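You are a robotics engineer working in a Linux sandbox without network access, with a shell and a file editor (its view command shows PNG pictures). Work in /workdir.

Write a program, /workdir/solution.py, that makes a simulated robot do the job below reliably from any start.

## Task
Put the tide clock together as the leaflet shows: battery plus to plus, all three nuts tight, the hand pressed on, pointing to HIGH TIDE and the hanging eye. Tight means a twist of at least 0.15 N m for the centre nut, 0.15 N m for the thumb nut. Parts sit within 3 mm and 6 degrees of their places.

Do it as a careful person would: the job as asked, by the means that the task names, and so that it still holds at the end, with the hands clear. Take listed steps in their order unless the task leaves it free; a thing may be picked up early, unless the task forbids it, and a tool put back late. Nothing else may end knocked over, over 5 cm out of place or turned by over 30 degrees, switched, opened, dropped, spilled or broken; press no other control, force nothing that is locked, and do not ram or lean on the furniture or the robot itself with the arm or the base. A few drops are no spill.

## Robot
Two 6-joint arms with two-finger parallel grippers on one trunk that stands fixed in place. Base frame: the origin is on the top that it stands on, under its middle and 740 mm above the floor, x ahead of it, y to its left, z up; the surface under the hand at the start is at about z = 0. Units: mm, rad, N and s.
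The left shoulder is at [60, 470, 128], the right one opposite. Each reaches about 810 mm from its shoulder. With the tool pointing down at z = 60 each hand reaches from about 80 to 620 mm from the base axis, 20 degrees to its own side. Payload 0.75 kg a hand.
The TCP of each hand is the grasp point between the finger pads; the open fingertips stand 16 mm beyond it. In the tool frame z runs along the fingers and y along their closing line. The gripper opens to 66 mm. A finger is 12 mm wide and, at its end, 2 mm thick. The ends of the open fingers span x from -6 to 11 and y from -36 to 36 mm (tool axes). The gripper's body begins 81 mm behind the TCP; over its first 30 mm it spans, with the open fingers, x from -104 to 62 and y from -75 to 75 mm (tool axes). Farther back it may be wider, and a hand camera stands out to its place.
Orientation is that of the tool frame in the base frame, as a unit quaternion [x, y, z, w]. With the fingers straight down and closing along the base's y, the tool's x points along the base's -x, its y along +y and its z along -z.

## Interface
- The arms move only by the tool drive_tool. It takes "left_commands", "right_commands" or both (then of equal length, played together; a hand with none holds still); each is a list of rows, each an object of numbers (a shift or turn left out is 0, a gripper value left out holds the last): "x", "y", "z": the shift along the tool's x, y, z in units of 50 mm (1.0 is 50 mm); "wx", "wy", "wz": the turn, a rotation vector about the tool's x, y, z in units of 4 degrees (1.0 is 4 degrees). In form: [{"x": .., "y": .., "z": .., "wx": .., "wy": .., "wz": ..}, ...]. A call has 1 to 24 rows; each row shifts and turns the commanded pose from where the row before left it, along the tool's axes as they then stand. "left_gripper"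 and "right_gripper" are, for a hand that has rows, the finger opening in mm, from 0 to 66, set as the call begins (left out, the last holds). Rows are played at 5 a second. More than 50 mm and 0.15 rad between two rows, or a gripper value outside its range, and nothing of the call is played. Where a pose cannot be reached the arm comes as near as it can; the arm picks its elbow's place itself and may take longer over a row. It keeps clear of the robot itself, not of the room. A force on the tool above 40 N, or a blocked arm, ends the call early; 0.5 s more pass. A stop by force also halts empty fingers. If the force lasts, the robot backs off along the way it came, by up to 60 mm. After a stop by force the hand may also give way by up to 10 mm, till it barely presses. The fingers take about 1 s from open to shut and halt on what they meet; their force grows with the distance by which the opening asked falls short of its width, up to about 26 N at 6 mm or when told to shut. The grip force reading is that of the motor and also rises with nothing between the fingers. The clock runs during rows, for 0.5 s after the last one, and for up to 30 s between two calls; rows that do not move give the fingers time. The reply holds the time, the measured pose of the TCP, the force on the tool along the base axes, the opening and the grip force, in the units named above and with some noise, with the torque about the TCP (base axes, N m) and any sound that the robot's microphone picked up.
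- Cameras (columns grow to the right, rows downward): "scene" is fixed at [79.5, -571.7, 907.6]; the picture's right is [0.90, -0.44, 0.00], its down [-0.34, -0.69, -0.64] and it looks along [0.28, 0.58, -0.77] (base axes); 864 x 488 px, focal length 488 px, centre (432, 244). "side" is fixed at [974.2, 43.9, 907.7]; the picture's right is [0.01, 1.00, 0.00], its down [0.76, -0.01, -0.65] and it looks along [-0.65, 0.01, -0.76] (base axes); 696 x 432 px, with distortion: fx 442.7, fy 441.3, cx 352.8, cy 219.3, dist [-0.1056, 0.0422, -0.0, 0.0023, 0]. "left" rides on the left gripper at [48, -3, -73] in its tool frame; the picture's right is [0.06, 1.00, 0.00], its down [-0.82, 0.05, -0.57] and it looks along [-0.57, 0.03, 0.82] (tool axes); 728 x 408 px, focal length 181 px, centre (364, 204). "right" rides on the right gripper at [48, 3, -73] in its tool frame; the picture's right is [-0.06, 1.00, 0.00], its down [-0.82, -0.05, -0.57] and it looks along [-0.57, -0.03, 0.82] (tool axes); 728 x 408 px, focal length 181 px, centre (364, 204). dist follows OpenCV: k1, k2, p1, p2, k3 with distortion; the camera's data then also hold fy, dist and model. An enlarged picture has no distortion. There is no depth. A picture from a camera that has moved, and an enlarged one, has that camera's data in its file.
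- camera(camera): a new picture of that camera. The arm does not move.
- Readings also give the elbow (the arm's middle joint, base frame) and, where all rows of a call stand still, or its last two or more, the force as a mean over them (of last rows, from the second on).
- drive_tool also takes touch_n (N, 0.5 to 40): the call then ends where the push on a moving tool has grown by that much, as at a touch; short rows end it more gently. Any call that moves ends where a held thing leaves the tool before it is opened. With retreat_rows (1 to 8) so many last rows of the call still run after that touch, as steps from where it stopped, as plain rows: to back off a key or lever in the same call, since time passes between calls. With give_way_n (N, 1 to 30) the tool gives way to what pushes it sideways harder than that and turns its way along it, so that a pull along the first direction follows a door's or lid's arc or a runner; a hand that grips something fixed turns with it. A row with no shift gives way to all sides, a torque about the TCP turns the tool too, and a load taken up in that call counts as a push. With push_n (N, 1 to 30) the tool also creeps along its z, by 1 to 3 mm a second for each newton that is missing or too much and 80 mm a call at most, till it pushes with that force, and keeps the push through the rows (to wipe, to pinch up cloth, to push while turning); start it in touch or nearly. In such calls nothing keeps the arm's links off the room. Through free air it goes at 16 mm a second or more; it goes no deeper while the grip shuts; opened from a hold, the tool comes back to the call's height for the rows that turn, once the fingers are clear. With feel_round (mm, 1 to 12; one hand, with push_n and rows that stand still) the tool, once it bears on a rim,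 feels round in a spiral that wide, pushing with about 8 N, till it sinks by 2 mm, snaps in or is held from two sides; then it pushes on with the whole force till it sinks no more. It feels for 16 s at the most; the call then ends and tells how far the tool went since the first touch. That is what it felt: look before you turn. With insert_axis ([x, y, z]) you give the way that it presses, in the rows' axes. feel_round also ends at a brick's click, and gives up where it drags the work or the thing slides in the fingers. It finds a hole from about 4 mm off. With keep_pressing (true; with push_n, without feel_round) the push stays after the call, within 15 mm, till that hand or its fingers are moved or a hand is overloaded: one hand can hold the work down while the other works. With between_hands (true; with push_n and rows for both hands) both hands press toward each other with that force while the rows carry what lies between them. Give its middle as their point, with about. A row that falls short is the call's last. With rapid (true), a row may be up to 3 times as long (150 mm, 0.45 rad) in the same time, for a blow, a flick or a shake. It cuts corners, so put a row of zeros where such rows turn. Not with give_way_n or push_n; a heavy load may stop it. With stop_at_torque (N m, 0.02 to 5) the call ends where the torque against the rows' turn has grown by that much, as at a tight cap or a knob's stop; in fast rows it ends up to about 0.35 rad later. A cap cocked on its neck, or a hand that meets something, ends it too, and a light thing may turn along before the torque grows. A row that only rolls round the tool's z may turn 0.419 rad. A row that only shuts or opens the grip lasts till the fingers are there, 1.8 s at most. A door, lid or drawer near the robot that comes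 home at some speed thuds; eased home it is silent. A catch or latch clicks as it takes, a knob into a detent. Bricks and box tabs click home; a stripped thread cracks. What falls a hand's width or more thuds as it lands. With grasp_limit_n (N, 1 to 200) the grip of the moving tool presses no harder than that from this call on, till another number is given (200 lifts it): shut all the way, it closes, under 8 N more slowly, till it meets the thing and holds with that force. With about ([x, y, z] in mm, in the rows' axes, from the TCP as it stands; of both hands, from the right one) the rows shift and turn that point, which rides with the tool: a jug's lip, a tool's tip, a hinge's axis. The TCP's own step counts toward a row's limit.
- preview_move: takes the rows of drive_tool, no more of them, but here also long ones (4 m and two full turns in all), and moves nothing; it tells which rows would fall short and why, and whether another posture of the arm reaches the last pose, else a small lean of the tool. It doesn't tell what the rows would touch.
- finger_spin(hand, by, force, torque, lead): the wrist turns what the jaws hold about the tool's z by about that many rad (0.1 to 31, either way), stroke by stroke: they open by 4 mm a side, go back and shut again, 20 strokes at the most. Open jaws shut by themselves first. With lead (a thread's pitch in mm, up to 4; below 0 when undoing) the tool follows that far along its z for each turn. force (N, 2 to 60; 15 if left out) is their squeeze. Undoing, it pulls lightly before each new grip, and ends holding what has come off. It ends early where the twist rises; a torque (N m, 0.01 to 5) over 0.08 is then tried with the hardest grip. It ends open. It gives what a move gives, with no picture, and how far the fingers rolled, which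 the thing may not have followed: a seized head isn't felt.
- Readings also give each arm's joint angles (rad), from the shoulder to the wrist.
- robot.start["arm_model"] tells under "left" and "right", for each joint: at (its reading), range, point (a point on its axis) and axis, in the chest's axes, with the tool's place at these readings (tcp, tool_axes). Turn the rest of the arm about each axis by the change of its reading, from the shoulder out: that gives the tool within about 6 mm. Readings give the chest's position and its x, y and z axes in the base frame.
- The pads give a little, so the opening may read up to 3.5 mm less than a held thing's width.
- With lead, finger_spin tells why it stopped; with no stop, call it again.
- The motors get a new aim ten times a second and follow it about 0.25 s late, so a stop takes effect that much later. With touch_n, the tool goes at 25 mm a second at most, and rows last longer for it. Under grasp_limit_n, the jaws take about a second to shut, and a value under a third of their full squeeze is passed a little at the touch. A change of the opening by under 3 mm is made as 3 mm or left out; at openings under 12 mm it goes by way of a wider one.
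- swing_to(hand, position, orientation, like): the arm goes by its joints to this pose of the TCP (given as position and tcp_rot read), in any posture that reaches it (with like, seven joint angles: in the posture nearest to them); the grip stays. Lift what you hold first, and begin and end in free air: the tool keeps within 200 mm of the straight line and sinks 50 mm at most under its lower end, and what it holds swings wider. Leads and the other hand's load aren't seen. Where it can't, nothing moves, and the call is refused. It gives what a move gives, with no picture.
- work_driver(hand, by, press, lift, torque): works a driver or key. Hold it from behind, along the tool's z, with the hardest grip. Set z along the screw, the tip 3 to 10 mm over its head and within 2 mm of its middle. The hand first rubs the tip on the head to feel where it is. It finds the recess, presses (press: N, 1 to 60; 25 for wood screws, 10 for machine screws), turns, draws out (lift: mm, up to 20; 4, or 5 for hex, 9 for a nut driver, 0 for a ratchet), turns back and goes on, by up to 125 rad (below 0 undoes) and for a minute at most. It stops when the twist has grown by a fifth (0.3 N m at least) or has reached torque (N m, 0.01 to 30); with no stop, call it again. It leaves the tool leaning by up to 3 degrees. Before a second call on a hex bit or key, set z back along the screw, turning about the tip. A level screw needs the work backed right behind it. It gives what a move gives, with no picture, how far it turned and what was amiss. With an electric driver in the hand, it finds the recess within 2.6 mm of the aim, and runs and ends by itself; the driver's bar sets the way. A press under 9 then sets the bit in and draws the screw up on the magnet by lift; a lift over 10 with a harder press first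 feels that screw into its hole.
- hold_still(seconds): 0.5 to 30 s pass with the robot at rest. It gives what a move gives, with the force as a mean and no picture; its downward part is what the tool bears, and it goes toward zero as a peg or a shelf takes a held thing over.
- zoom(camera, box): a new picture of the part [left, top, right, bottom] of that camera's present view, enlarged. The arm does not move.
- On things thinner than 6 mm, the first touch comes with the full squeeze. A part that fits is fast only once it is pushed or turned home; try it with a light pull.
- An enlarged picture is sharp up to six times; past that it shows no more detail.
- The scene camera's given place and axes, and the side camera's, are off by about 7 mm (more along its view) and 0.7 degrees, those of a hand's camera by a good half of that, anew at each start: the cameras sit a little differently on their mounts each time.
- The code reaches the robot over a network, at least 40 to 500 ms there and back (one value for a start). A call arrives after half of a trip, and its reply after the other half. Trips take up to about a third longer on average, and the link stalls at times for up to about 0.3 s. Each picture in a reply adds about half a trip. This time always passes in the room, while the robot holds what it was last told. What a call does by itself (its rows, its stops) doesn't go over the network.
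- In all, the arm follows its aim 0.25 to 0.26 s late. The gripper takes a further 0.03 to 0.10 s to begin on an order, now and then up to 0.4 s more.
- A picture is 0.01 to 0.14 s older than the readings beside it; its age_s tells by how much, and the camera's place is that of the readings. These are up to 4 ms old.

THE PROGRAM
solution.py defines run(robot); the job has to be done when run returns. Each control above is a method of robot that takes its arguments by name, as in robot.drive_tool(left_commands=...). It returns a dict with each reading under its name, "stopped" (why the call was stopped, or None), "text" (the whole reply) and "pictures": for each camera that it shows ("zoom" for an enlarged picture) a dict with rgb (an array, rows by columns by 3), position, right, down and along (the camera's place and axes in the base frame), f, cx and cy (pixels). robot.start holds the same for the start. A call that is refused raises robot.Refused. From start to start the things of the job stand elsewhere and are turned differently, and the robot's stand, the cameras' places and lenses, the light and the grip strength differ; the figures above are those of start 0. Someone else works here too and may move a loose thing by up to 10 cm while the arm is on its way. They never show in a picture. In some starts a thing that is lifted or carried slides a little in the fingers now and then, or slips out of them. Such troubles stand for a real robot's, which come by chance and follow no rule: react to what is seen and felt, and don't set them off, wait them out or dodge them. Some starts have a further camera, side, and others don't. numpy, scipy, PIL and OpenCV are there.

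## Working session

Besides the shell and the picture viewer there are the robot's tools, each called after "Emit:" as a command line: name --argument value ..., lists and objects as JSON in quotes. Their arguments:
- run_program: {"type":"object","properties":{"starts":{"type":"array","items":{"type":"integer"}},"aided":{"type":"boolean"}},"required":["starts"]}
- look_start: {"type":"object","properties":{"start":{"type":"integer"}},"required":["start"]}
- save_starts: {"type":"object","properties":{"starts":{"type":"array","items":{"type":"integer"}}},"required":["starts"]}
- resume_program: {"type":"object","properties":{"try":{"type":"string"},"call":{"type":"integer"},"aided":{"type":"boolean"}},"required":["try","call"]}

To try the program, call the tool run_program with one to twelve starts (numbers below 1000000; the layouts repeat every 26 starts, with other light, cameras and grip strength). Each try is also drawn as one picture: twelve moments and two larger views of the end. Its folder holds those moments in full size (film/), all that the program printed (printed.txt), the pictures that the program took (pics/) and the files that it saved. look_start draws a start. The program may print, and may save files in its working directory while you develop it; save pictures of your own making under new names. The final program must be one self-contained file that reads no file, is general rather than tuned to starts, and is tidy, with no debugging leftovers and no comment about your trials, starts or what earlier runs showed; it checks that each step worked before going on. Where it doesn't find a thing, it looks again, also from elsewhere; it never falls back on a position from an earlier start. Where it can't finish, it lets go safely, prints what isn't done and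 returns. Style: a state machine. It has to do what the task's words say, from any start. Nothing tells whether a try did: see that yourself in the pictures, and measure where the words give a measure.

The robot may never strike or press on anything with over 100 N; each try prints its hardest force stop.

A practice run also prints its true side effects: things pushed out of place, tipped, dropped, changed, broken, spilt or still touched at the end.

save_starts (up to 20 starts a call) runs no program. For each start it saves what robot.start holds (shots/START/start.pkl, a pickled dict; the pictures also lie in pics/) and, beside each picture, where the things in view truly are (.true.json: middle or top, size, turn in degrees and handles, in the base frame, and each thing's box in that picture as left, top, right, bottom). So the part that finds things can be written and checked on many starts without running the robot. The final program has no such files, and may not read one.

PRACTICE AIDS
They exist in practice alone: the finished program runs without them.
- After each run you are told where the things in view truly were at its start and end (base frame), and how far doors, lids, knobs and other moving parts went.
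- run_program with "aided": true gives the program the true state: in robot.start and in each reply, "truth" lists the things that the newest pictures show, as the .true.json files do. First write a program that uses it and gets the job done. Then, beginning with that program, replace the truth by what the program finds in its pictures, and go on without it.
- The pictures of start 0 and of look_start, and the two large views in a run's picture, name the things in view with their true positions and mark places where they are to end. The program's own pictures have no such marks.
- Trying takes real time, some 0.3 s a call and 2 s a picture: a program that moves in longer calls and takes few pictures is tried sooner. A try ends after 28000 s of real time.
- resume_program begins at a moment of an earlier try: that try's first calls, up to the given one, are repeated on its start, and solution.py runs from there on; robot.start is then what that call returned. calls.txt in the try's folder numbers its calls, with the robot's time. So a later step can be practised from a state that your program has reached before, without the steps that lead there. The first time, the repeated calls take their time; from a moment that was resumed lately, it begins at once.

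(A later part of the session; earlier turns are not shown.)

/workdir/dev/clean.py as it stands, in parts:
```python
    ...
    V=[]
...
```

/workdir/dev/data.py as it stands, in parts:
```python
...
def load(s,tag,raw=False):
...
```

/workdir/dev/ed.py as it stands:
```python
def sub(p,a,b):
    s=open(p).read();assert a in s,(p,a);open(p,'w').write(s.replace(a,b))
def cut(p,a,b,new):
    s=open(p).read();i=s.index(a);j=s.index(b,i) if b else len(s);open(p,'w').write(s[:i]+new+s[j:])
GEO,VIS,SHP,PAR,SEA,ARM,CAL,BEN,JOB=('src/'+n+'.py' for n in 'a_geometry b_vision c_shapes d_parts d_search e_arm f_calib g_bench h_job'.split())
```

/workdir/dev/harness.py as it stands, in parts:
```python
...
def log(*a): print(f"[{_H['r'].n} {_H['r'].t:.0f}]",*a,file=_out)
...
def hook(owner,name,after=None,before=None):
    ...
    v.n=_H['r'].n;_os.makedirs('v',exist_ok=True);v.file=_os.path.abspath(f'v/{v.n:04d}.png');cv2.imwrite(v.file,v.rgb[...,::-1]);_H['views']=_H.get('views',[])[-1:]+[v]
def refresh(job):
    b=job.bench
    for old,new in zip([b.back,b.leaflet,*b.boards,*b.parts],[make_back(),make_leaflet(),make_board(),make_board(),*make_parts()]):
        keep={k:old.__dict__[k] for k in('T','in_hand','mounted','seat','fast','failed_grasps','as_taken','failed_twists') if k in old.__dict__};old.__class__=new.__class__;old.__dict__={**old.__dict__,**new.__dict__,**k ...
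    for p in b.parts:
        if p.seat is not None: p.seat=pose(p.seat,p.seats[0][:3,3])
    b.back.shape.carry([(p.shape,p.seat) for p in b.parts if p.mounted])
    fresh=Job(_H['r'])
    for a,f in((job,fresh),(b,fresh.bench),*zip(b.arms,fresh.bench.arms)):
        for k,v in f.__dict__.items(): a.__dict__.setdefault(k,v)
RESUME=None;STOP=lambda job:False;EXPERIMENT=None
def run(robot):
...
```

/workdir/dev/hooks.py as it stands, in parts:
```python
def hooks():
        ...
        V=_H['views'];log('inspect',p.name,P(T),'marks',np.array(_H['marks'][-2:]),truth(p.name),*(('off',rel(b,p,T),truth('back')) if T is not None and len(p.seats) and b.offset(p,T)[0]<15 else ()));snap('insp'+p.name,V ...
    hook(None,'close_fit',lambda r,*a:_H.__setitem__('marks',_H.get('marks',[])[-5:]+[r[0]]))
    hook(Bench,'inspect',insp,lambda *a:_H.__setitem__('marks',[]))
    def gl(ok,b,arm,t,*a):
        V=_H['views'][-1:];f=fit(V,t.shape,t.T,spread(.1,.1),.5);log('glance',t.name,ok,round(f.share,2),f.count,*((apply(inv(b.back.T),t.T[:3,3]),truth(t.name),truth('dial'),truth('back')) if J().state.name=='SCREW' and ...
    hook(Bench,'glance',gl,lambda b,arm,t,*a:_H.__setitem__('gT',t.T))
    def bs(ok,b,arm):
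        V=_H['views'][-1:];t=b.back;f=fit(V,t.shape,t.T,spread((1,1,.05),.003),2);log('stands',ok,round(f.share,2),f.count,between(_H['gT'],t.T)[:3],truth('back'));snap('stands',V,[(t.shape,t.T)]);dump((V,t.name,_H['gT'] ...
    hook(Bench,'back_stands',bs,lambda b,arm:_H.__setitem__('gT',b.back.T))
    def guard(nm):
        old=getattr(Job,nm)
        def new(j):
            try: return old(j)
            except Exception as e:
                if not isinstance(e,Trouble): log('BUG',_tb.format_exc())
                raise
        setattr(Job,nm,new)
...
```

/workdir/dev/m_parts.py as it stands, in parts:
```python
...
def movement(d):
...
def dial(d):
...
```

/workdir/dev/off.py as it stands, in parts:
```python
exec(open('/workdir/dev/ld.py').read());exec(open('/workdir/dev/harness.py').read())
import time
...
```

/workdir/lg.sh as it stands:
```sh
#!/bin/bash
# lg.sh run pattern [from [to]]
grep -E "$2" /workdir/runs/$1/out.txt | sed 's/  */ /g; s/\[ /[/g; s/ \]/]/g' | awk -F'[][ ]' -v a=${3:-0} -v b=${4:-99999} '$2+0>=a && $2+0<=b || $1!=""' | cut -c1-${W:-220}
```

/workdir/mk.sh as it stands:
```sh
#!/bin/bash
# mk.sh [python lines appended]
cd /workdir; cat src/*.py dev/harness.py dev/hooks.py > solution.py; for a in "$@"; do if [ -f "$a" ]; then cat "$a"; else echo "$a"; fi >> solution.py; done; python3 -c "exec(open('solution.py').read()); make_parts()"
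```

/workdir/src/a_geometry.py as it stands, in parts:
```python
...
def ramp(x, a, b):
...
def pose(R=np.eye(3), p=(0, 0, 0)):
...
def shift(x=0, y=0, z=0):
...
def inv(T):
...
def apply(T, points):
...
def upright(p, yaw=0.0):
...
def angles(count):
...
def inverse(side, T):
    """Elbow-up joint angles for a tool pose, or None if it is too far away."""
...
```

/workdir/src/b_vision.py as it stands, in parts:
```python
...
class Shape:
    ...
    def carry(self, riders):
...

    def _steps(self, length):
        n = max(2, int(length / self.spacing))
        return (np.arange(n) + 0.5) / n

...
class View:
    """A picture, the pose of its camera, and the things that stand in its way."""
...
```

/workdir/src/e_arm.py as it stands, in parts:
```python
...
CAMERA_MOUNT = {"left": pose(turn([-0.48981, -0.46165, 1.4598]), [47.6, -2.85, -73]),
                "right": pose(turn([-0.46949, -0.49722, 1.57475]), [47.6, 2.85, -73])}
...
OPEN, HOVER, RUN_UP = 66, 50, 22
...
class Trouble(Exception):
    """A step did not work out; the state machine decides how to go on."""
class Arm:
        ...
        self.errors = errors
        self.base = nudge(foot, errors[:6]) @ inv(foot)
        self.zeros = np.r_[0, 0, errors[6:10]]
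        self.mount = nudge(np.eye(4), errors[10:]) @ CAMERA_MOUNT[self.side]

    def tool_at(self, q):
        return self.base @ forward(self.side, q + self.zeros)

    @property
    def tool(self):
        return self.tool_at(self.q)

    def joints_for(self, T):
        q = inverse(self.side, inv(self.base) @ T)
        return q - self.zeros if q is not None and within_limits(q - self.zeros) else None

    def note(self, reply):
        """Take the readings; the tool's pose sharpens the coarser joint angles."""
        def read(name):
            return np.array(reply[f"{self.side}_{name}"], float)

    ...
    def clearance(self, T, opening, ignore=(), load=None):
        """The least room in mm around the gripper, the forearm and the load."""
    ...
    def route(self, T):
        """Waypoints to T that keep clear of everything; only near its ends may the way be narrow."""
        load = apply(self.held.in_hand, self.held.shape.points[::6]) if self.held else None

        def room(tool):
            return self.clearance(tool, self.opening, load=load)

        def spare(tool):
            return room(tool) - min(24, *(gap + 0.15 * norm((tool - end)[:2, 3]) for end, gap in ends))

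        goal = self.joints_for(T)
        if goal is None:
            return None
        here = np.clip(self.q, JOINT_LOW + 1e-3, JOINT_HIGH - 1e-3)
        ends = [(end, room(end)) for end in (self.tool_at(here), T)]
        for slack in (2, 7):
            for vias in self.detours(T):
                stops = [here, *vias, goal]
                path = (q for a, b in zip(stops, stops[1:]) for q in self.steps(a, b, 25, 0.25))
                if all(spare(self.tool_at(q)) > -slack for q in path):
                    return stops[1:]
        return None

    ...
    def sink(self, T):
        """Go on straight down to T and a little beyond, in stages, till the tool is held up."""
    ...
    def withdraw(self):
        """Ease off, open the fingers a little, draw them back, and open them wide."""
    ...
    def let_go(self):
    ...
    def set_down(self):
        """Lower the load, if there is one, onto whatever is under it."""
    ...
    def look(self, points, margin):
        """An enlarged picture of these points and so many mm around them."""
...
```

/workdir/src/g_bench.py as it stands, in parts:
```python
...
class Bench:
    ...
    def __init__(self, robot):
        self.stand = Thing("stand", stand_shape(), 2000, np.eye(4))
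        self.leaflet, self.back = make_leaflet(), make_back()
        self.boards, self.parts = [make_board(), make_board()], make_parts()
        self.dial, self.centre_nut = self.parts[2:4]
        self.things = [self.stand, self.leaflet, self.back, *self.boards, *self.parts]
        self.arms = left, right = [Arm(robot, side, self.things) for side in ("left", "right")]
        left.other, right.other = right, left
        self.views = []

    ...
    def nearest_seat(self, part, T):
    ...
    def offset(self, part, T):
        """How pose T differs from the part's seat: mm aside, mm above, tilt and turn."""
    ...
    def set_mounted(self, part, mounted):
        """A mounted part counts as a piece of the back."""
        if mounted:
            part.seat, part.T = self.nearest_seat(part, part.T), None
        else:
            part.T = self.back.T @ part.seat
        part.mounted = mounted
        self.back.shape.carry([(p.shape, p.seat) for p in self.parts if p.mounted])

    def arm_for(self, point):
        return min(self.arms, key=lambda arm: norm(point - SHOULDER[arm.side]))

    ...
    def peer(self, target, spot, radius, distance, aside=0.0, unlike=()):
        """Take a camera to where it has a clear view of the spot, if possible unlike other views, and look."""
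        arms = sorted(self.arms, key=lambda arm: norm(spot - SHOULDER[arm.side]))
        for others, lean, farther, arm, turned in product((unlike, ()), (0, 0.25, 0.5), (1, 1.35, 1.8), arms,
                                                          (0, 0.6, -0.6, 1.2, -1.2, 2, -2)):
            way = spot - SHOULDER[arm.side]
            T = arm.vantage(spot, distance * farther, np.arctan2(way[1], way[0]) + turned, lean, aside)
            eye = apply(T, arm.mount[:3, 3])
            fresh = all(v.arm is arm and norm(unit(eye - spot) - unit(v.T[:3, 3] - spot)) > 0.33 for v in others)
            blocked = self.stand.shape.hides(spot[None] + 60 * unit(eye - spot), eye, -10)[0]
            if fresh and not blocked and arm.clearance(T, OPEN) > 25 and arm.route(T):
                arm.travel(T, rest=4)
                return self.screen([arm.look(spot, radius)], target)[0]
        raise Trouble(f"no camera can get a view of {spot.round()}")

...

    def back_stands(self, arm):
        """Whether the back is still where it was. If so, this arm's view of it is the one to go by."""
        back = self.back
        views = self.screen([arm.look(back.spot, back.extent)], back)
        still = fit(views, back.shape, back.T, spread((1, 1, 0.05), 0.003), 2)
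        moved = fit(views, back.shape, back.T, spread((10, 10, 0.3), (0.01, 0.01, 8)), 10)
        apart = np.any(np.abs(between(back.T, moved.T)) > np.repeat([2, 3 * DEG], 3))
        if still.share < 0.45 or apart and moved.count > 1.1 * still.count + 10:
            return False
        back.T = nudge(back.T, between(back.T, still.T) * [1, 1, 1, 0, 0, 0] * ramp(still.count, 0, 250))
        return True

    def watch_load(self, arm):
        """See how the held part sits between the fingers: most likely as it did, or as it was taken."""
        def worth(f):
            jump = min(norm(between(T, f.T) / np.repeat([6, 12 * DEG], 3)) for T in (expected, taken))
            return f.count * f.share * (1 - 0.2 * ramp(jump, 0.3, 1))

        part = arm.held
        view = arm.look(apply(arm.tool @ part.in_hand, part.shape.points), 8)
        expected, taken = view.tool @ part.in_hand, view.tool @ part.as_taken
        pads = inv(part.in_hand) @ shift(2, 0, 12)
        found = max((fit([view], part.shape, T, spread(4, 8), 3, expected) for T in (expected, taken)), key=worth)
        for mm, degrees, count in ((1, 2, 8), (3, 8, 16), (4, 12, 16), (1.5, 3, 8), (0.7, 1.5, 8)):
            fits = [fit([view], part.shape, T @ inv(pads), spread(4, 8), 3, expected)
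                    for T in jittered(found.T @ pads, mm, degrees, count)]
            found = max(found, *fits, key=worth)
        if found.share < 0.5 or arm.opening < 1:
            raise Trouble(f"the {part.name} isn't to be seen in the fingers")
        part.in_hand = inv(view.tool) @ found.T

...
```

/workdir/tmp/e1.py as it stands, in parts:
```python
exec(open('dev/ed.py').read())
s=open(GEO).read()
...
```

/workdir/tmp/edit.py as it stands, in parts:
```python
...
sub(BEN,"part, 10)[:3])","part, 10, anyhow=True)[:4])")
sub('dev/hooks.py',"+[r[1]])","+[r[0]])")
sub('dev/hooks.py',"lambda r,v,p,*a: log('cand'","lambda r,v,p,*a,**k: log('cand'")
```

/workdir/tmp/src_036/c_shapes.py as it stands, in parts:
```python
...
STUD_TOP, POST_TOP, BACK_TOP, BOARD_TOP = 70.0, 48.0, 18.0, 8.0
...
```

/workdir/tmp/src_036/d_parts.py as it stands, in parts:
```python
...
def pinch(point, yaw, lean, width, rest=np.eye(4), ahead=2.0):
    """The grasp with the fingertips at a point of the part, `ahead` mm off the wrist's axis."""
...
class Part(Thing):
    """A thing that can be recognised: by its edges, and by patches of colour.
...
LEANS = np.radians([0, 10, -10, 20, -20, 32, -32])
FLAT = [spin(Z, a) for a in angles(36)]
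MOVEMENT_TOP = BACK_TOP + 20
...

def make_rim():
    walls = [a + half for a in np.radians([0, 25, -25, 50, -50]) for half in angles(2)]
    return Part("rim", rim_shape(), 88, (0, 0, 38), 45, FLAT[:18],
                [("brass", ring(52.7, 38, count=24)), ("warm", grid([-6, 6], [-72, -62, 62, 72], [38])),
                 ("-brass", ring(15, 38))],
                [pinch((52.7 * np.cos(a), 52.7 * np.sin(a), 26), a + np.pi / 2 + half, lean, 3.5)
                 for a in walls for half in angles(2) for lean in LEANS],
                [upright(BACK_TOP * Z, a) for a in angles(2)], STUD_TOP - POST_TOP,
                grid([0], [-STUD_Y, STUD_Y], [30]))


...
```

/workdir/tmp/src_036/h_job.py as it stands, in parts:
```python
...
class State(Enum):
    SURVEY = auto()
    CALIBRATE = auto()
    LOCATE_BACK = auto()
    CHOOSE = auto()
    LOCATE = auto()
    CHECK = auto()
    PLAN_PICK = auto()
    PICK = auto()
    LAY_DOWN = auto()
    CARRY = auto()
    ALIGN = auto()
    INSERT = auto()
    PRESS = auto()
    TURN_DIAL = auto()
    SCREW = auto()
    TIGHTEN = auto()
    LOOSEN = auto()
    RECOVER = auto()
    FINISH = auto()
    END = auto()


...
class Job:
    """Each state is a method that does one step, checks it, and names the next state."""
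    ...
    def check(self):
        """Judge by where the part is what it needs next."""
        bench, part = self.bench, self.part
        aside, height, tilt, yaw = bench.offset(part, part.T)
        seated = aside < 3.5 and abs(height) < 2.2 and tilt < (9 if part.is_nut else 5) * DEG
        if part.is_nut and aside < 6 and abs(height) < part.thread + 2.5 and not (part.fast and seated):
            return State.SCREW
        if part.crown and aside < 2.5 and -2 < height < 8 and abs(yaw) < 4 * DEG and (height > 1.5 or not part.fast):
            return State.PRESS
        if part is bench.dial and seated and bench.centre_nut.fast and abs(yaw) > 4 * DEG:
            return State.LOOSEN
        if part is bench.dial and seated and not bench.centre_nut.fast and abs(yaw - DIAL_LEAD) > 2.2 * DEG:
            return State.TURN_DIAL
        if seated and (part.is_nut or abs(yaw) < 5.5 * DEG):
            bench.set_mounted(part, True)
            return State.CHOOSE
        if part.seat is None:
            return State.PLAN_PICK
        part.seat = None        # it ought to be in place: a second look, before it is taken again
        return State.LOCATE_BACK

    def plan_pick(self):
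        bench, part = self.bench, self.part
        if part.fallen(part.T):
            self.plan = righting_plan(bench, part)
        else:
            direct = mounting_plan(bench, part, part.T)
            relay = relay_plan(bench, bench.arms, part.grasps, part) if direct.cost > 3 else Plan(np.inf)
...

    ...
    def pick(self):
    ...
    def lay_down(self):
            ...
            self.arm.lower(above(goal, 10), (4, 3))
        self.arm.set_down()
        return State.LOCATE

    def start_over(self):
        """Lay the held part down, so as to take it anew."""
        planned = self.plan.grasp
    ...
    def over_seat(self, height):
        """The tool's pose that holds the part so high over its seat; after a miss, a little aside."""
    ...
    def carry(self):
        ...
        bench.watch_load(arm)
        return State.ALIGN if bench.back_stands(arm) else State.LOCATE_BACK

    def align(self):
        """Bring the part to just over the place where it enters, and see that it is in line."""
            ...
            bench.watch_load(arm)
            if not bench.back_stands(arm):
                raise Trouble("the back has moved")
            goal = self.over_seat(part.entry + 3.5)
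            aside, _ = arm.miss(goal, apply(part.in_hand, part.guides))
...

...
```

```bash
cd /workdir; cat > dev/t_21b.py <<'E'
exec(open('/workdir/dev/clean.py').read())
run=sys.argv[1];a,b=map(int,sys.argv[2:4])
calls=[l.split() for l in open(f'runs/{run}/calls.txt')]
F=iter(sorted(glob.glob(f'/workdir/runs/{run}/pics/*_zoom.json'),key=lambda f:int(f.split('/')[-1].split('_')[0])))
for c in calls:
    ex=''
    if c[3]=='zoom':
        f=next(F);d=json.load(open(f));d['rgb']=np.zeros((4,4,3));v=View(d)
        side='left' if v.T[1,3]>-1e9 else 'right'
        T=v.T@inv(CAMERA_MOUNT['left']);ex=(f[-13:-10],T[:3,3].round(),inverse('left',T))
    if a<=int(c[0])<=b: print(*c,*ex)
E
python3 dev/t_21b.py 036_start21 606 668
```

```text
606 1521.5 s drive_tool
607 1521.5 s zoom 664 [444. 173. 148.] [-0.65  0.45  1.2  -0.01  1.48  0.38]
608 1525.2 s drive_tool
609 1525.3 s zoom 666 [149. 189. 138.] [-1.26 -0.16  2.05 -0.01  1.25  0.97]
610 1548.5 s drive_tool
611 1550.1 s drive_tool
612 1551.0 s swing_to
613 1555.8 s drive_tool
614 1555.9 s zoom 671 [353. 132. 209.] [-0.85  0.3   1.24 -0.01  1.6   0.17]
615 1558.2 s drive_tool
616 1558.2 s zoom 673 [238.  62. 205.] [-1.16  0.29  1.26 -0.01  1.58 -0.13]
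617 1586.3 s drive_tool
618 1586.4 s zoom 676 [299. 121. 200.] [-0.97  0.23  1.37 -0.01  1.56  0.16]
619 1588.6 s drive_tool
620 1588.7 s zoom 678 [189.  69. 201.] [-1.26  0.22  1.38 -0.01  1.56 -0.13]
621 1605.9 s drive_tool
622 1606.0 s zoom 680 [230. 119. 134.] [-1.25 -0.03  1.97  0.31  0.93  1.16]
623 1607.6 s drive_tool
624 1610.4 s drive_tool
625 1613.2 s drive_tool
626 1616.2 s drive_tool
627 1617.8 s drive_tool
628 1620.1 s drive_tool
629 1620.2 s zoom 687 [226. 126. 135.] [-1.25 -0.05  1.99  0.32  0.94  1.17]
630 1626.1 s drive_tool
631 1626.2 s zoom 689 [330. 125. 149.] [-0.9   0.28  1.46 -0.02  1.4  -0.01]
632 1627.4 s zoom 690 [330. 125. 149.] [-0.9   0.28  1.46 -0.02  1.4  -0.01]
633 1630.2 s drive_tool
634 1630.2 s zoom 692 [445. 175. 144.] [-0.65  0.46  1.21 -0.01  1.47  0.38]
635 1633.5 s drive_tool
636 1633.6 s zoom 694 [227. -72. 143.] [-1.27  0.97  0.27 -0.01  1.89 -0.84]
637 1654.2 s drive_tool
638 1656.2 s drive_tool
639 1657.2 s swing_to
640 1658.6 s drive_tool
641 1660.6 s drive_tool
642 1661.5 s swing_to
643 1664.5 s drive_tool
644 1664.6 s zoom 702 [449. 175. 123.] [-0.65  0.51  1.18 -0.01  1.49  0.38]
645 1668.5 s drive_tool
646 1668.6 s zoom 704 [150. 185. 138.] [-1.26 -0.15  2.04 -0.01  1.24  0.96]
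647 1690.2 s drive_tool
648 1690.5 s zoom 707 [305. 132. 287.] [-0.94  0.23  1.07 -0.01  1.83  0.09]
649 1694.9 s drive_tool
650 1695.0 s zoom 709 [255. 101. 287.] [-1.08  0.23  1.07 -0.01  1.83 -0.06]
651 1700.5 s drive_tool
652 1700.5 s zoom 711 [454. 200. 144.] [-0.6   0.42  1.26 -0.01  1.45  0.4 ]
653 1704.2 s drive_tool
654 1704.3 s zoom 713 [161.   6. 146.] [-1.35  0.41  1.27 -0.01  1.45 -0.36]
655 1727.3 s drive_tool
656 1727.3 s zoom 715 [334. 140. 135.] [-0.91  0.23  1.59  0.07  1.26 -0.16]
657 1730.2 s drive_tool
658 1735.1 s drive_tool
659 1737.9 s drive_tool
660 1740.7 s drive_tool
661 1741.9 s drive_tool
662 1743.1 s drive_tool
663 1744.3 s drive_tool
664 1745.1 s drive_tool
665 1746.0 s drive_tool
666 1748.2 s drive_tool
667 1749.6 s drive_tool
668 1753.6 s drive_tool
```

```bash
cd /workdir; cp -r src tmp/src_037a; cat > tmp/e.py <<'E'
exec(open('dev/ed.py').read())
sub(VIS,'''    def _steps(self, length):''','''    @property
    def hull(self):
        return np.concatenate([self.points, *(apply(T, shape.hull) for shape, T in self.riders)])

    def _steps(self, length):''')
sub(ARM,"self.held.shape.points[::6]","self.held.shape.hull[::6]")
sub(BEN,"apply(arm.tool @ part.in_hand, part.shape.points), 8)","apply(arm.tool @ part.in_hand, part.shape.hull), 8)")
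sub(PAR,'''def make_rim():''','''def make_works(movement, dial):
    """The movement once the dial is fast on it: it is known by the dial, and held by the nut."""
    on_top = shift(z=MOVEMENT_TOP - BACK_TOP)
    return Part(movement.name, movement.shape, dial.extent, apply(on_top, dial.face), 27, FLAT,
                [(name, apply(on_top, patch)) for name, patch in dial.patches],
                [pinch((0, 0, 33), yaw, lean, 21.9) for yaw in angles(2) for lean in LEANS],
                movement.seats, movement.entry, movement.guides)


def make_rim():''')
sub(BEN,'''        self.dial, self.centre_nut = self.parts[2:4]
        self.things = [self.stand, self.leaflet, self.back, *self.boards, *self.parts]
''','''        self.movement, self.dial, self.centre_nut, self.hand = self.parts[1:5]
        self.works = make_works(self.movement, self.dial)
        self.things = [self.stand, self.leaflet, self.back, *self.boards, *self.parts, self.works]
''')
sub(BEN,'''            part.seat, part.T = self.nearest_seat(part, part.T), None
''','''            seat, yaw = self.nearest_seat(part, part.T), self.offset(part, part.T)[3]
            part.seat, part.T = upright(seat[:3, 3], yaw) @ pose(seat), None
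''')
sub(BEN,'''    def arm_for(self, point):''','''    def unite(self, last):
        """The parts up to this one are fast on the movement: they go on as one part, the works."""
        works, (movement, *fastened) = self.works, self.parts[1:self.parts.index(last) + 1]
        works.shape.carry(works.shape.riders + [(p.shape, inv(movement.seat) @ p.seat) for p in fastened])
        works.T = self.back.T @ movement.seat
        self.parts[1:2 + len(fastened)] = [works]
        self.set_mounted(works, True)

    def doubt_movement(self, handled):
        """The movement lies loose in its pocket. After work over it, it or its dial has to be checked again."""
        for part in (self.works, self.dial, self.movement):
            if part in self.parts and part.mounted:
                if part is not handled:
                    self.set_mounted(part, False)
                break

    def arm_for(self, point):''')
sub(BEN,'''        """Take a camera to where it has a clear view of the spot, if possible unlike other views, and look."""
''','''        """Look at a spot from where the view is clear; if possible, unlike other views and with a bent elbow."""
''')
sub(BEN,"for others, lean, farther, arm, turned in product((unlike, ()), (0, 0.25, 0.5), (1, 1.35, 1.8), arms,\n                                                          (0,","for choosy, lean, farther, arm, turned in product((True, False), (0, 0.25, 0.5), (1, 1.35, 1.8), arms,\n                                                          (0,")
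sub(BEN,"> 0.33 for v in others)","> 0.33 for v in unlike)")
sub(BEN,'''            if fresh and not blocked and arm.clearance(T, OPEN) > 25 and arm.route(T):
''','''            clear = not blocked and arm.clearance(T, OPEN) > 25
            if clear and (not choosy or fresh and arm.joints_for(T)[2] > 0.55) and arm.route(T):
''')
sub(JOB,'''            bench.set_mounted(part, True)
            return State.CHOOSE
        if part.seat is None:''','''            return State.ACCEPT
        if part.seat is None:''')
sub(JOB,'''    def plan_pick(self):''','''    def accept(self):
        bench, part = self.bench, self.part
        bench.set_mounted(part, True)
        if part in (bench.centre_nut, bench.hand):
            bench.unite(part)
        else:
            bench.doubt_movement(part)
        return State.CHOOSE

    def plan_pick(self):''')
sub(JOB,'''    CHECK = auto()
''','''    CHECK = auto()
    ACCEPT = auto()
''')
sub(JOB,'''        self.arm.set_down()
        return State.LOCATE
''','''        self.arm.set_down()
        if self.misses:
            self.bench.doubt_movement(self.part)
        return State.CHOOSE
''')
sub(JOB,'''        return State.ALIGN if bench.back_stands(arm) else State.LOCATE_BACK
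''','''        bench.watch_back(arm)
        return State.ALIGN
''')
sub(JOB,'''            if not bench.back_stands(arm):
                raise Trouble("the back has moved")
''','''            bench.watch_back(arm)
''')
sub(BEN,'''    def back_stands(self, arm):
        """Whether the back is still where it was. If so, this arm's view of it is the one to go by."""''','''    def watch_back(self, arm):
        """See that the back is still where it was. If so, this arm's view of it is the one to go by."""''')
sub(BEN,'''still.count + 10:
            return False
''','''still.count + 10:
            raise Trouble("the back isn't as it was")
''')
sub(BEN,'''ramp(still.count, 0, 250))
        return True
''','''ramp(still.count, 0, 250))
''')
sub('dev/hooks.py',"hook(Bench,'back_stands'","hook(Bench,'watch_back'")
cut('dev/harness.py','def refresh(job):','RESUME=None','''def refresh(job):
    b=job.bench;fresh=Job(_H['r']);f=fresh.bench
    for old,new in zip(b.things,f.things):
        keep={k:old.__dict__[k] for k in('T','in_hand','mounted','seat','fast','failed_grasps','as_taken','failed_twists','shape') if k in old.__dict__};old.__class__=new.__class__;old.__dict__={**old.__dict__,**new.__dict__,**keep}
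    if not hasattr(b,'works'):
        b.movement,b.hand=b.parts[1],b.parts[4];b.works=make_works(b.movement,b.dial);b.things.append(b.works)
        for p in(b.centre_nut,b.hand):
            if p.mounted: b.unite(p)
    for a,f in((job,fresh),(b,fresh.bench),*zip(b.arms,fresh.bench.arms)):
        for k,v in f.__dict__.items(): a.__dict__.setdefault(k,v)
''')
E
python3 tmp/e.py; grep -n "back_stands" src/*.py; for s in 130 133 136 138; do ls runs/030_start$s/ck | grep -E "CHOOSE_(hand|rim)"; done
```

```text
394_CHOOSE_hand.pkl
430_CHOOSE_hand.pkl
434_CHOOSE_hand.pkl
470_CHOOSE_rim.pkl
474_CHOOSE_rim.pkl
509_CHOOSE_hand.pkl
513_CHOOSE_hand.pkl
577_CHOOSE_rim.pkl
581_CHOOSE_rim.pkl
353_CHOOSE_hand.pkl
409_CHOOSE_hand.pkl
413_CHOOSE_hand.pkl
450_CHOOSE_rim.pkl
454_CHOOSE_rim.pkl
417_CHOOSE_hand.pkl
421_CHOOSE_hand.pkl
462_CHOOSE_rim.pkl
466_CHOOSE_rim.pkl
```

```bash
cd /workdir; cat > dev/knock.py <<'E'
def knock(job,d,yaw=0):
    b=job.bench;w=b.works;keep=job.part;log('INJECT knock',d,yaw)
    try:
        b.set_mounted(w,False);job.part=w;job.plan_pick();job.pick()
        job.plan.seat=upright(job.plan.seat[:3,3]+np.r_[d,0],yaw)
        job.carry();job.align();job.arm.sink(job.over_seat(4));job.arm.let_go()
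    except Exception as e:
        log('INJECT failed',_tb.format_exc());job.arm.set_down();job.arm.withdraw()
    w.T=b.back.T@w.seats[0];b.set_mounted(w,True);job.part=keep;log('INJECT done')
def with_knocks(job,rng,p_before,p_after):
    todo={'before':rng.random()<p_before,'after':rng.random()<p_after}
    def way(mm): a=rng.uniform(0,6.28);return mm*np.array([np.cos(a),np.sin(a)])
    def at_locate(j):
        if j.part.name=='rim' and todo.pop('before',0): knock(j,way(rng.uniform(2.5,5)),rng.normal()*.04)
    def at_accept(j):
        if j.part.name=='rim' and todo.pop('after',0): knock(j,way(2.2))
    hook(Job,'locate',None,at_locate);hook(Job,'accept',None,at_accept)
E
./mk.sh dev/knock.py "RESUME='/workdir/runs/030_start136/ck/413_CHOOSE_hand.pkl'" "EXPERIMENT=lambda job:with_knocks(job,np.random.default_rng(1),1,1)" "STOP=lambda job:_H['r'].t>2600 or job.part and job.part.name=='thumb nut' or job.visits[State.RECOVER,job.part]>7"; sed -n 413p runs/030_start136/calls.txt
```

```text
413 1002.5 s zoom
```

Emit:
resume_program --try "030_start136" --call 413 --aided true

```text
start 136: the program ran to its end; ended at 1785 s after 299 calls; force stops 0; side effects: none; picture: runs/038_start136/film.png
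truly, at the start (base frame, mm): tide clock back middle [305.0, 100.0, 35.0], turned -90.0 degrees; clock movement middle [202.0, 471.0, 30.0], turned 124.0 degrees; tide dial middle [395.0, 350.0, 26.0], turned -92.0 degrees; porthole rim middle [371.0, -189.0, 27.0], turned 99.0 degrees; battery middle [111.0, 294.0, 7.0], turned -96.0 degrees; centre nut middle [143.0, -36.0, 6.0], turned -39.0 degrees; clock hand middle [381.0, 501.0, 14.0], turned -56.0 degrees; thumb nut middle [149.0, -105.0, 7.0], turned -52.0 degrees; thumb nut middle [458.0, -31.0, 15.0], turned 32.0 degrees; movement board middle [346.0, 372.0, 10.0], turned -92.0 degrees; porthole board middle [351.0, -148.0, 4.0], turned -91.0 degrees; tide clock leaflet middle [599.0, 118.0, 133.0], turned -89.0 degrees
truly, at the end (base frame, mm): tide clock back middle [303.0, 102.0, 35.0], turned -92.0 degrees; clock movement middle [304.0, 102.0, 43.0], turned -92.0 degrees; tide dial middle [295.0, 102.0, 43.0], turned -92.0 degrees; porthole rim middle [294.0, 102.0, 37.0], turned -92.0 degrees; battery middle [266.0, 103.0, 29.0], turned -92.0 degrees; centre nut middle [295.0, 102.0, 54.0], turned 132.0 degrees; clock hand middle [307.0, 102.0, 67.0], turned -91.0 degrees; thumb nut middle [149.0, -105.0, 7.0], turned -52.0 degrees; thumb nut middle [458.0, -31.0, 15.0], turned 33.0 degrees; porthole board middle [351.0, -148.0, 4.0], turned -91.0 degrees; tide clock leaflet middle [599.0, 118.0, 133.0], turned -89.0 degrees; movement board middle [346.0, 372.0, 10.0], turned -92.0 degrees
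truly, parts that move: toy piano key C5 slides from 0 (shut) to 8 (open) mm: -0 at the start, -0 to -0 on the way, -0 at the end; toy piano key C5 sharp slides from 0 (shut) to 8 (open) mm: -0 at the start, -0 to -0 on the way, -0 at the end; toy piano key D5 slides from 0 (shut) to 8 (open) mm: -0 at the start, -0 to -0 on the way, -0 at the end; toy piano key D5 sharp slides from 0 (shut) to 8 (open) mm: -0 at the start, -0 to -0 on the way, -0 at the end; toy piano key E5 slides from 0 (shut) to 8 (open) mm: -0 at the start, -0 to -0 on the way, -0 at the end; radio tuning knob turns from 0 (shut) to 270 (open) degrees: 0 at the start, 0 to 0 on the way, 0 at the end; radio volume knob turns from 0 (shut) to 270 (open) degrees: 0 at the start, 0 to 0 on the way, 0 at the end
CARRY: the back isn't as it was
CARRY: the back isn't as it was
LOCATE_BACK: the right arm was stopped: stopped in row 11 (right hand): the held thing left the tool; t
CARRY: the back isn't as it was
CARRY: the back isn't as it was
CARRY: the back isn't as it was
ALIGN: the movement isn't to be seen in the fingers
CARRY: the movement isn't to be seen in the fingers
CARRY: the movement isn't to be seen in the fingers
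calls 712 t 1785 LOCATE thumb nut
```

```bash
cd /workdir; W=200 ./lg.sh 038_start136 'INJECT|inspect|TROUBLE|load mov|stands|BUG|plan |LAY' | cut -c1-200
```

```text
[413 0] INJECT knock [2.71 -0.92] 0.03621423466692471
[413 0] plan movement direct 0.23 left lean 0 37.9 [291.8 105.29 18.59 -0.93 0.]
[421 1018] load movement 0.81 change [0.02 -0.99 -0.32 -1.37 -0.16 0.3] vs plan [0.19 0.02 -1.16 1.36 -0.04 -0.26] w 21.9
[423 1021] load movement 0.81 change [-0. 0.01 0.01 0.01 0.02 -0.02] vs plan [0.17 0.02 -1.18 1.35 -0.03 -0.24] w 21.9
[424 1021] stands None 0.88 72 [0.04 0.09 -0.] [[303, 103, 35, -91]]
[428 1032] load movement 0.82 change [-0.02 0.02 0.02 0.03 0.03 -0.04] vs plan [0.17 0.02 -1.19 1.32 0. -0.2] w 21.9
[429 1032] stands None 0.79 187 [0.1 -0.19 -0.] [[303, 103, 35, -91]]
[435 1043] INJECT done
[440 1052] inspect rim [368.91 -186.15 8.62 9.51 0.] marks [0.92] [[371, -189, 27, 99]]
[440 1052] plan rim direct 2.11 right lean 10 19.5 [291.94 105.19 18.58 179.07 0.]
[450 1078] load rim 0.92 change [0.45 1.98 -4.79 0.36 -1.35 -2.06] vs plan [2.09 -0. 2.74 -1.15 -0.19 2.25] w 2.6
[453 1088] load rim 0.94 change [0.07 0.09 0.07 0.07 -0.12 -0.03] vs plan [2.07 -0.01 2.55 -1.28 -0.18 2.3] w 2.6
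[454 1088] TROUBLE the back isn't as it was
[460 1102] inspect back [298.11 102.9 1.79 -3.38 5.3] marks [0.47] [[303, 103, 35, -91]]
[463 1130] load rim 0.92 change [0.04 -0.08 -0.07 -0.06 -0.03 0.06] vs plan [2.09 -0.01 2.61 -1.29 -0.25 2.24] w 2.6
[464 1130] TROUBLE the back isn't as it was
[466 1137] TROUBLE the right arm was stopped: stopped in row 11 (right hand): the held thing left the tool; the commanded pose is now the measured one
[474 1148] inspect back [291.74 105.78 1.57 -1.12 0.] marks [0.51] [[303, 103, 35, -91]]
[479 1177] inspect rim [422.6 -152.89 9.15 3.45 0.] marks [0.87] [[424, -156, 27, -87]]
[479 1177] plan rim direct 2.11 right lean 10 19.5 [291.74 105.78 19.57 -1.12 0.]
[490 1204] load rim 0.82 change [-1.34 -1.58 -0.25 -0.57 -0.74 2.83] vs plan [-0.48 0.12 -0.33 0.39 -0.3 -2.72] w 3.5
[492 1208] load rim 0.81 change [-0.06 -0.25 -0.29 -0.27 -0.13 0.18] vs plan [-0.48 0.18 -0.3 0.64 -0.23 -2.94] w 3.5
[493 1208] TROUBLE the back isn't as it was
[499 1222] inspect back [300.02 104.35 2.46 -154.93 6.82] marks [0.49] [[303, 103, 35, -91]]
[503 1255] load rim 0.87 change [1.31 1.16 -2.24 1.13 -0.82 -2.46] vs plan [1.46 -0.05 2.01 0.7 -1.61 -0.47] w 3.4
[504 1255] TROUBLE the back isn't as it was
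[511 1273] inspect back [300.17 104.45 2.41 -177.54 6.92] marks [0.47] [[303, 103, 35, -91]]
[515 1306] load rim 0.86 change [1.47 0.74 -2.91 0.13 -0.61 -4.36] vs plan [4.63 -0.03 4.24 1.68 -2.19 3.78] w 2.9
[516 1306] TROUBLE the back isn't as it was
[517 1309] ===== LAY_DOWN rim cpu 112
[532 1350] inspect movement [298.04 104.52 19.93 -0.82 6.86] marks [0.78] [[307, 102, 46, -92]] off [0.02 0.12 -0.35 -0.18 -0.67 176.74] [[303, 103, 35, -91]]
[536 1361] inspect back [291.77 105.62 0.65 178.91 0.] marks [0.5] [[303, 103, 35, -91]]
[540 1379] inspect movement [297.98 104.34 20.23 -0.78 6.79] marks [0.8] [[307, 102, 46, -92]] off [-6.23 1.16 1.58 -10.53 1.49 -179.37] [[303, 103, 35, -91]]
[540 1379] plan movement direct 0.41 left lean 0 37.9 [291.77 105.62 18.65 178.91 0.]
[548 1402] load movement 0.84 change [-0.35 -0.2 -0.05 -0.59 -0.03 0.24] vs plan [0.19 -0.01 0.04 -0.74 -0.26 -0.38] w 21.9
[551 1411] load movement 0.84 change [-0.03 0.02 0.01 0.05 0.05 0.05] vs plan [0.2 0.01 0.03 -0.7 -0.31 -0.42] w 21.9
[552 1411] stands None 0.97 58 [-0.01 0.02 -0.] [[303, 103, 35, -91]]
[557 1424] load movement 0.71 change [13.2 -0.93 3.1 -0.1 -20.91 -6.91] vs plan [-3.9 -0.4 0.85 -0.73 20.64 6.36] w 21.6
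[558 1424] stands None 0.82 190 [0.06 0.27 -0.01] [[303, 103, 35, -91]]
[566 1447] TROUBLE the movement isn't to be seen in the fingers
[571 1458] inspect back [300.59 96.46 0.22 88.78 0.] marks [0.48] [[302, 103, 35, -91]]
[573 1473] TROUBLE the movement isn't to be seen in the fingers
[578 1482] inspect back [291.59 105.61 0.32 -1.07 0.] marks [0.83] [[302, 103, 35, -91]]
[580 1496] TROUBLE the movement isn't to be seen in the fingers
[581 1499] ===== LAY_DOWN movement cpu 171
[595 1529] inspect movement [553.8 483.97 1.02 175.7 0.] marks [0.85] [[550, 481, 25, 84]]
[595 1529] plan movement direct 0.26 left lean 0 37.9 [291.59 105.61 18.32 -1.07 0.]
[603 1549] load movement 0.85 change [0.08 0.06 -0.22 -0.78 -0.08 -0.06] vs plan [-0.21 -0.18 -2.06 -1.08 -0.03 0.38] w 21.8
[606 1559] load movement 0.86 change [0. 0.02 -0.05 0.03 0.01 -0.11] vs plan [-0.21 -0.18 -2.02 -1.06 -0.04 0.49] w 21.8
[607 1559] stands None 0.9 56 [0.01 -0.06 -0.] [[302, 103, 35, -91]]
[612 1573] load movement 0.85 change [-0.02 0.01 0.01 0.03 0.04 -0.05] vs plan [-0.19 -0.18 -2.02 -1.03 -0.08 0.54] w 21.8
[613 1573] stands None 0.79 179 [0.23 -0.03 -0.] [[302, 103, 35, -91]]
[617 1579] load movement 0.84 change [-0.01 -0.01 0.44 -0.02 -0.06 0.12] vs plan [-0.25 -0.19 -2.47 -1.05 -0.02 0.42] w 21.8
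[625 1595] inspect back [291.64 105.39 0.45 -1.09 0.] marks [0.86] [[302, 103, 35, -91]]
[629 1604] inspect movement [291.79 105.2 18.08 -0.59 0.] marks [0.82] [[304, 103, 43, -92]] off [0.16 -0.19 -0.37 0. 0. 0.5] [[302, 103, 35, -91]]
[634 1619] inspect rim [481.69 -396.98 2.33 -44.82 0.] marks [0.92] [[482, -400, 19, -135]]
[634 1619] plan rim direct 2.03 right lean 10 19.5 [291.64 105.39 18.45 -1.09 0.]
[643 1639] load rim 0.82 change [-1.63 -1.84 -0.4 -0.38 -0.92 2.87] vs plan [-0.71 0.09 -1.63 0.39 -0.23 -2.71] w 3.5
[645 1645] load rim 0.86 change [1. 0.72 -4.95 0.62 -0.7 -3.41] vs plan [2.71 -0.05 2.88 0.93 -1.19 0.65] w 3.4
[646 1645] stands None 0.91 77 [0.07 -0.03 -0.] [[302, 103, 35, -91]]
[656 1674] load rim 0.84 change [0.24 0.02 -0.16 -0.21 -0.14 -0.68] vs plan [3.11 0.01 2.76 1.28 -1.17 1.28] w 3.4
[657 1674] stands None 0.76 47 [0. -0.18 0.] [[303, 102, 35, -92]]
[666 1700] load rim 0.83 change [-0.01 0.01 -0.1 0.01 0. -0.03] vs plan [3.15 0.02 2.86 1.28 -1.17 1.3] w 3.4
[667 1700] stands None 0.75 47 [-0.07 -0.21 -0.] [[303, 102, 35, -92]]
[673 1708] load rim 0.76 change [0.04 0.07 -0.02 0.1 0.05 -0.12] vs plan [3.22 -0.03 2.97 1.19 -1.2 1.44] w 3.4
[682 1725] inspect back [291.63 103.69 -0.2 -1.03 0.] marks [0.77] [[303, 102, 35, -92]]
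[686 1737] inspect rim [291.85 104.59 18.09 -1.26 0.] marks [0.93] [[295, 102, 37, -92]] off [0.21 0.91 0.29 0. 0. -0.22] [[303, 102, 35, -92]]
[686 1737] INJECT knock [-1.95 1.02] 0
[686 1737] plan movement direct 0.23 left lean 0 37.9 [291.63 103.69 17.8 -1.03 0.]
[695 1758] load movement 0.85 change [-0.07 -0.89 -0.18 -0.54 -0.09 -0.03] vs plan [-0.69 -0.07 -1.59 0.5 -0.17 0.02] w 21.8
[697 1762] load movement 0.84 change [0.01 -0. 0.01 -0.02 -0. -0.03] vs plan [-0.7 -0.06 -1.61 0.52 -0.17 0.05] w 21.8
[698 1762] stands None 0.56 47 [0.02 0.14 0.] [[303, 102, 35, -92]]
[701 1770] load movement 0.79 change [-0.01 -0.01 -0. -0.01 0.01 -0.05] vs plan [-0.7 -0.07 -1.61 0.53 -0.16 0.09] w 21.8
[702 1770] stands None 0.51 42 [-0.09 0.06 0.] [[303, 102, 35, -92]]
[708 1780] INJECT done
[712 1785] inspect movement [291.88 104.73 18.06 -0.42 0.] marks [0.8] [[304, 102, 43, -92]] off [0.3 0.85 0.27 0. 0. 0.61] [[303, 102, 35, -92]]
```

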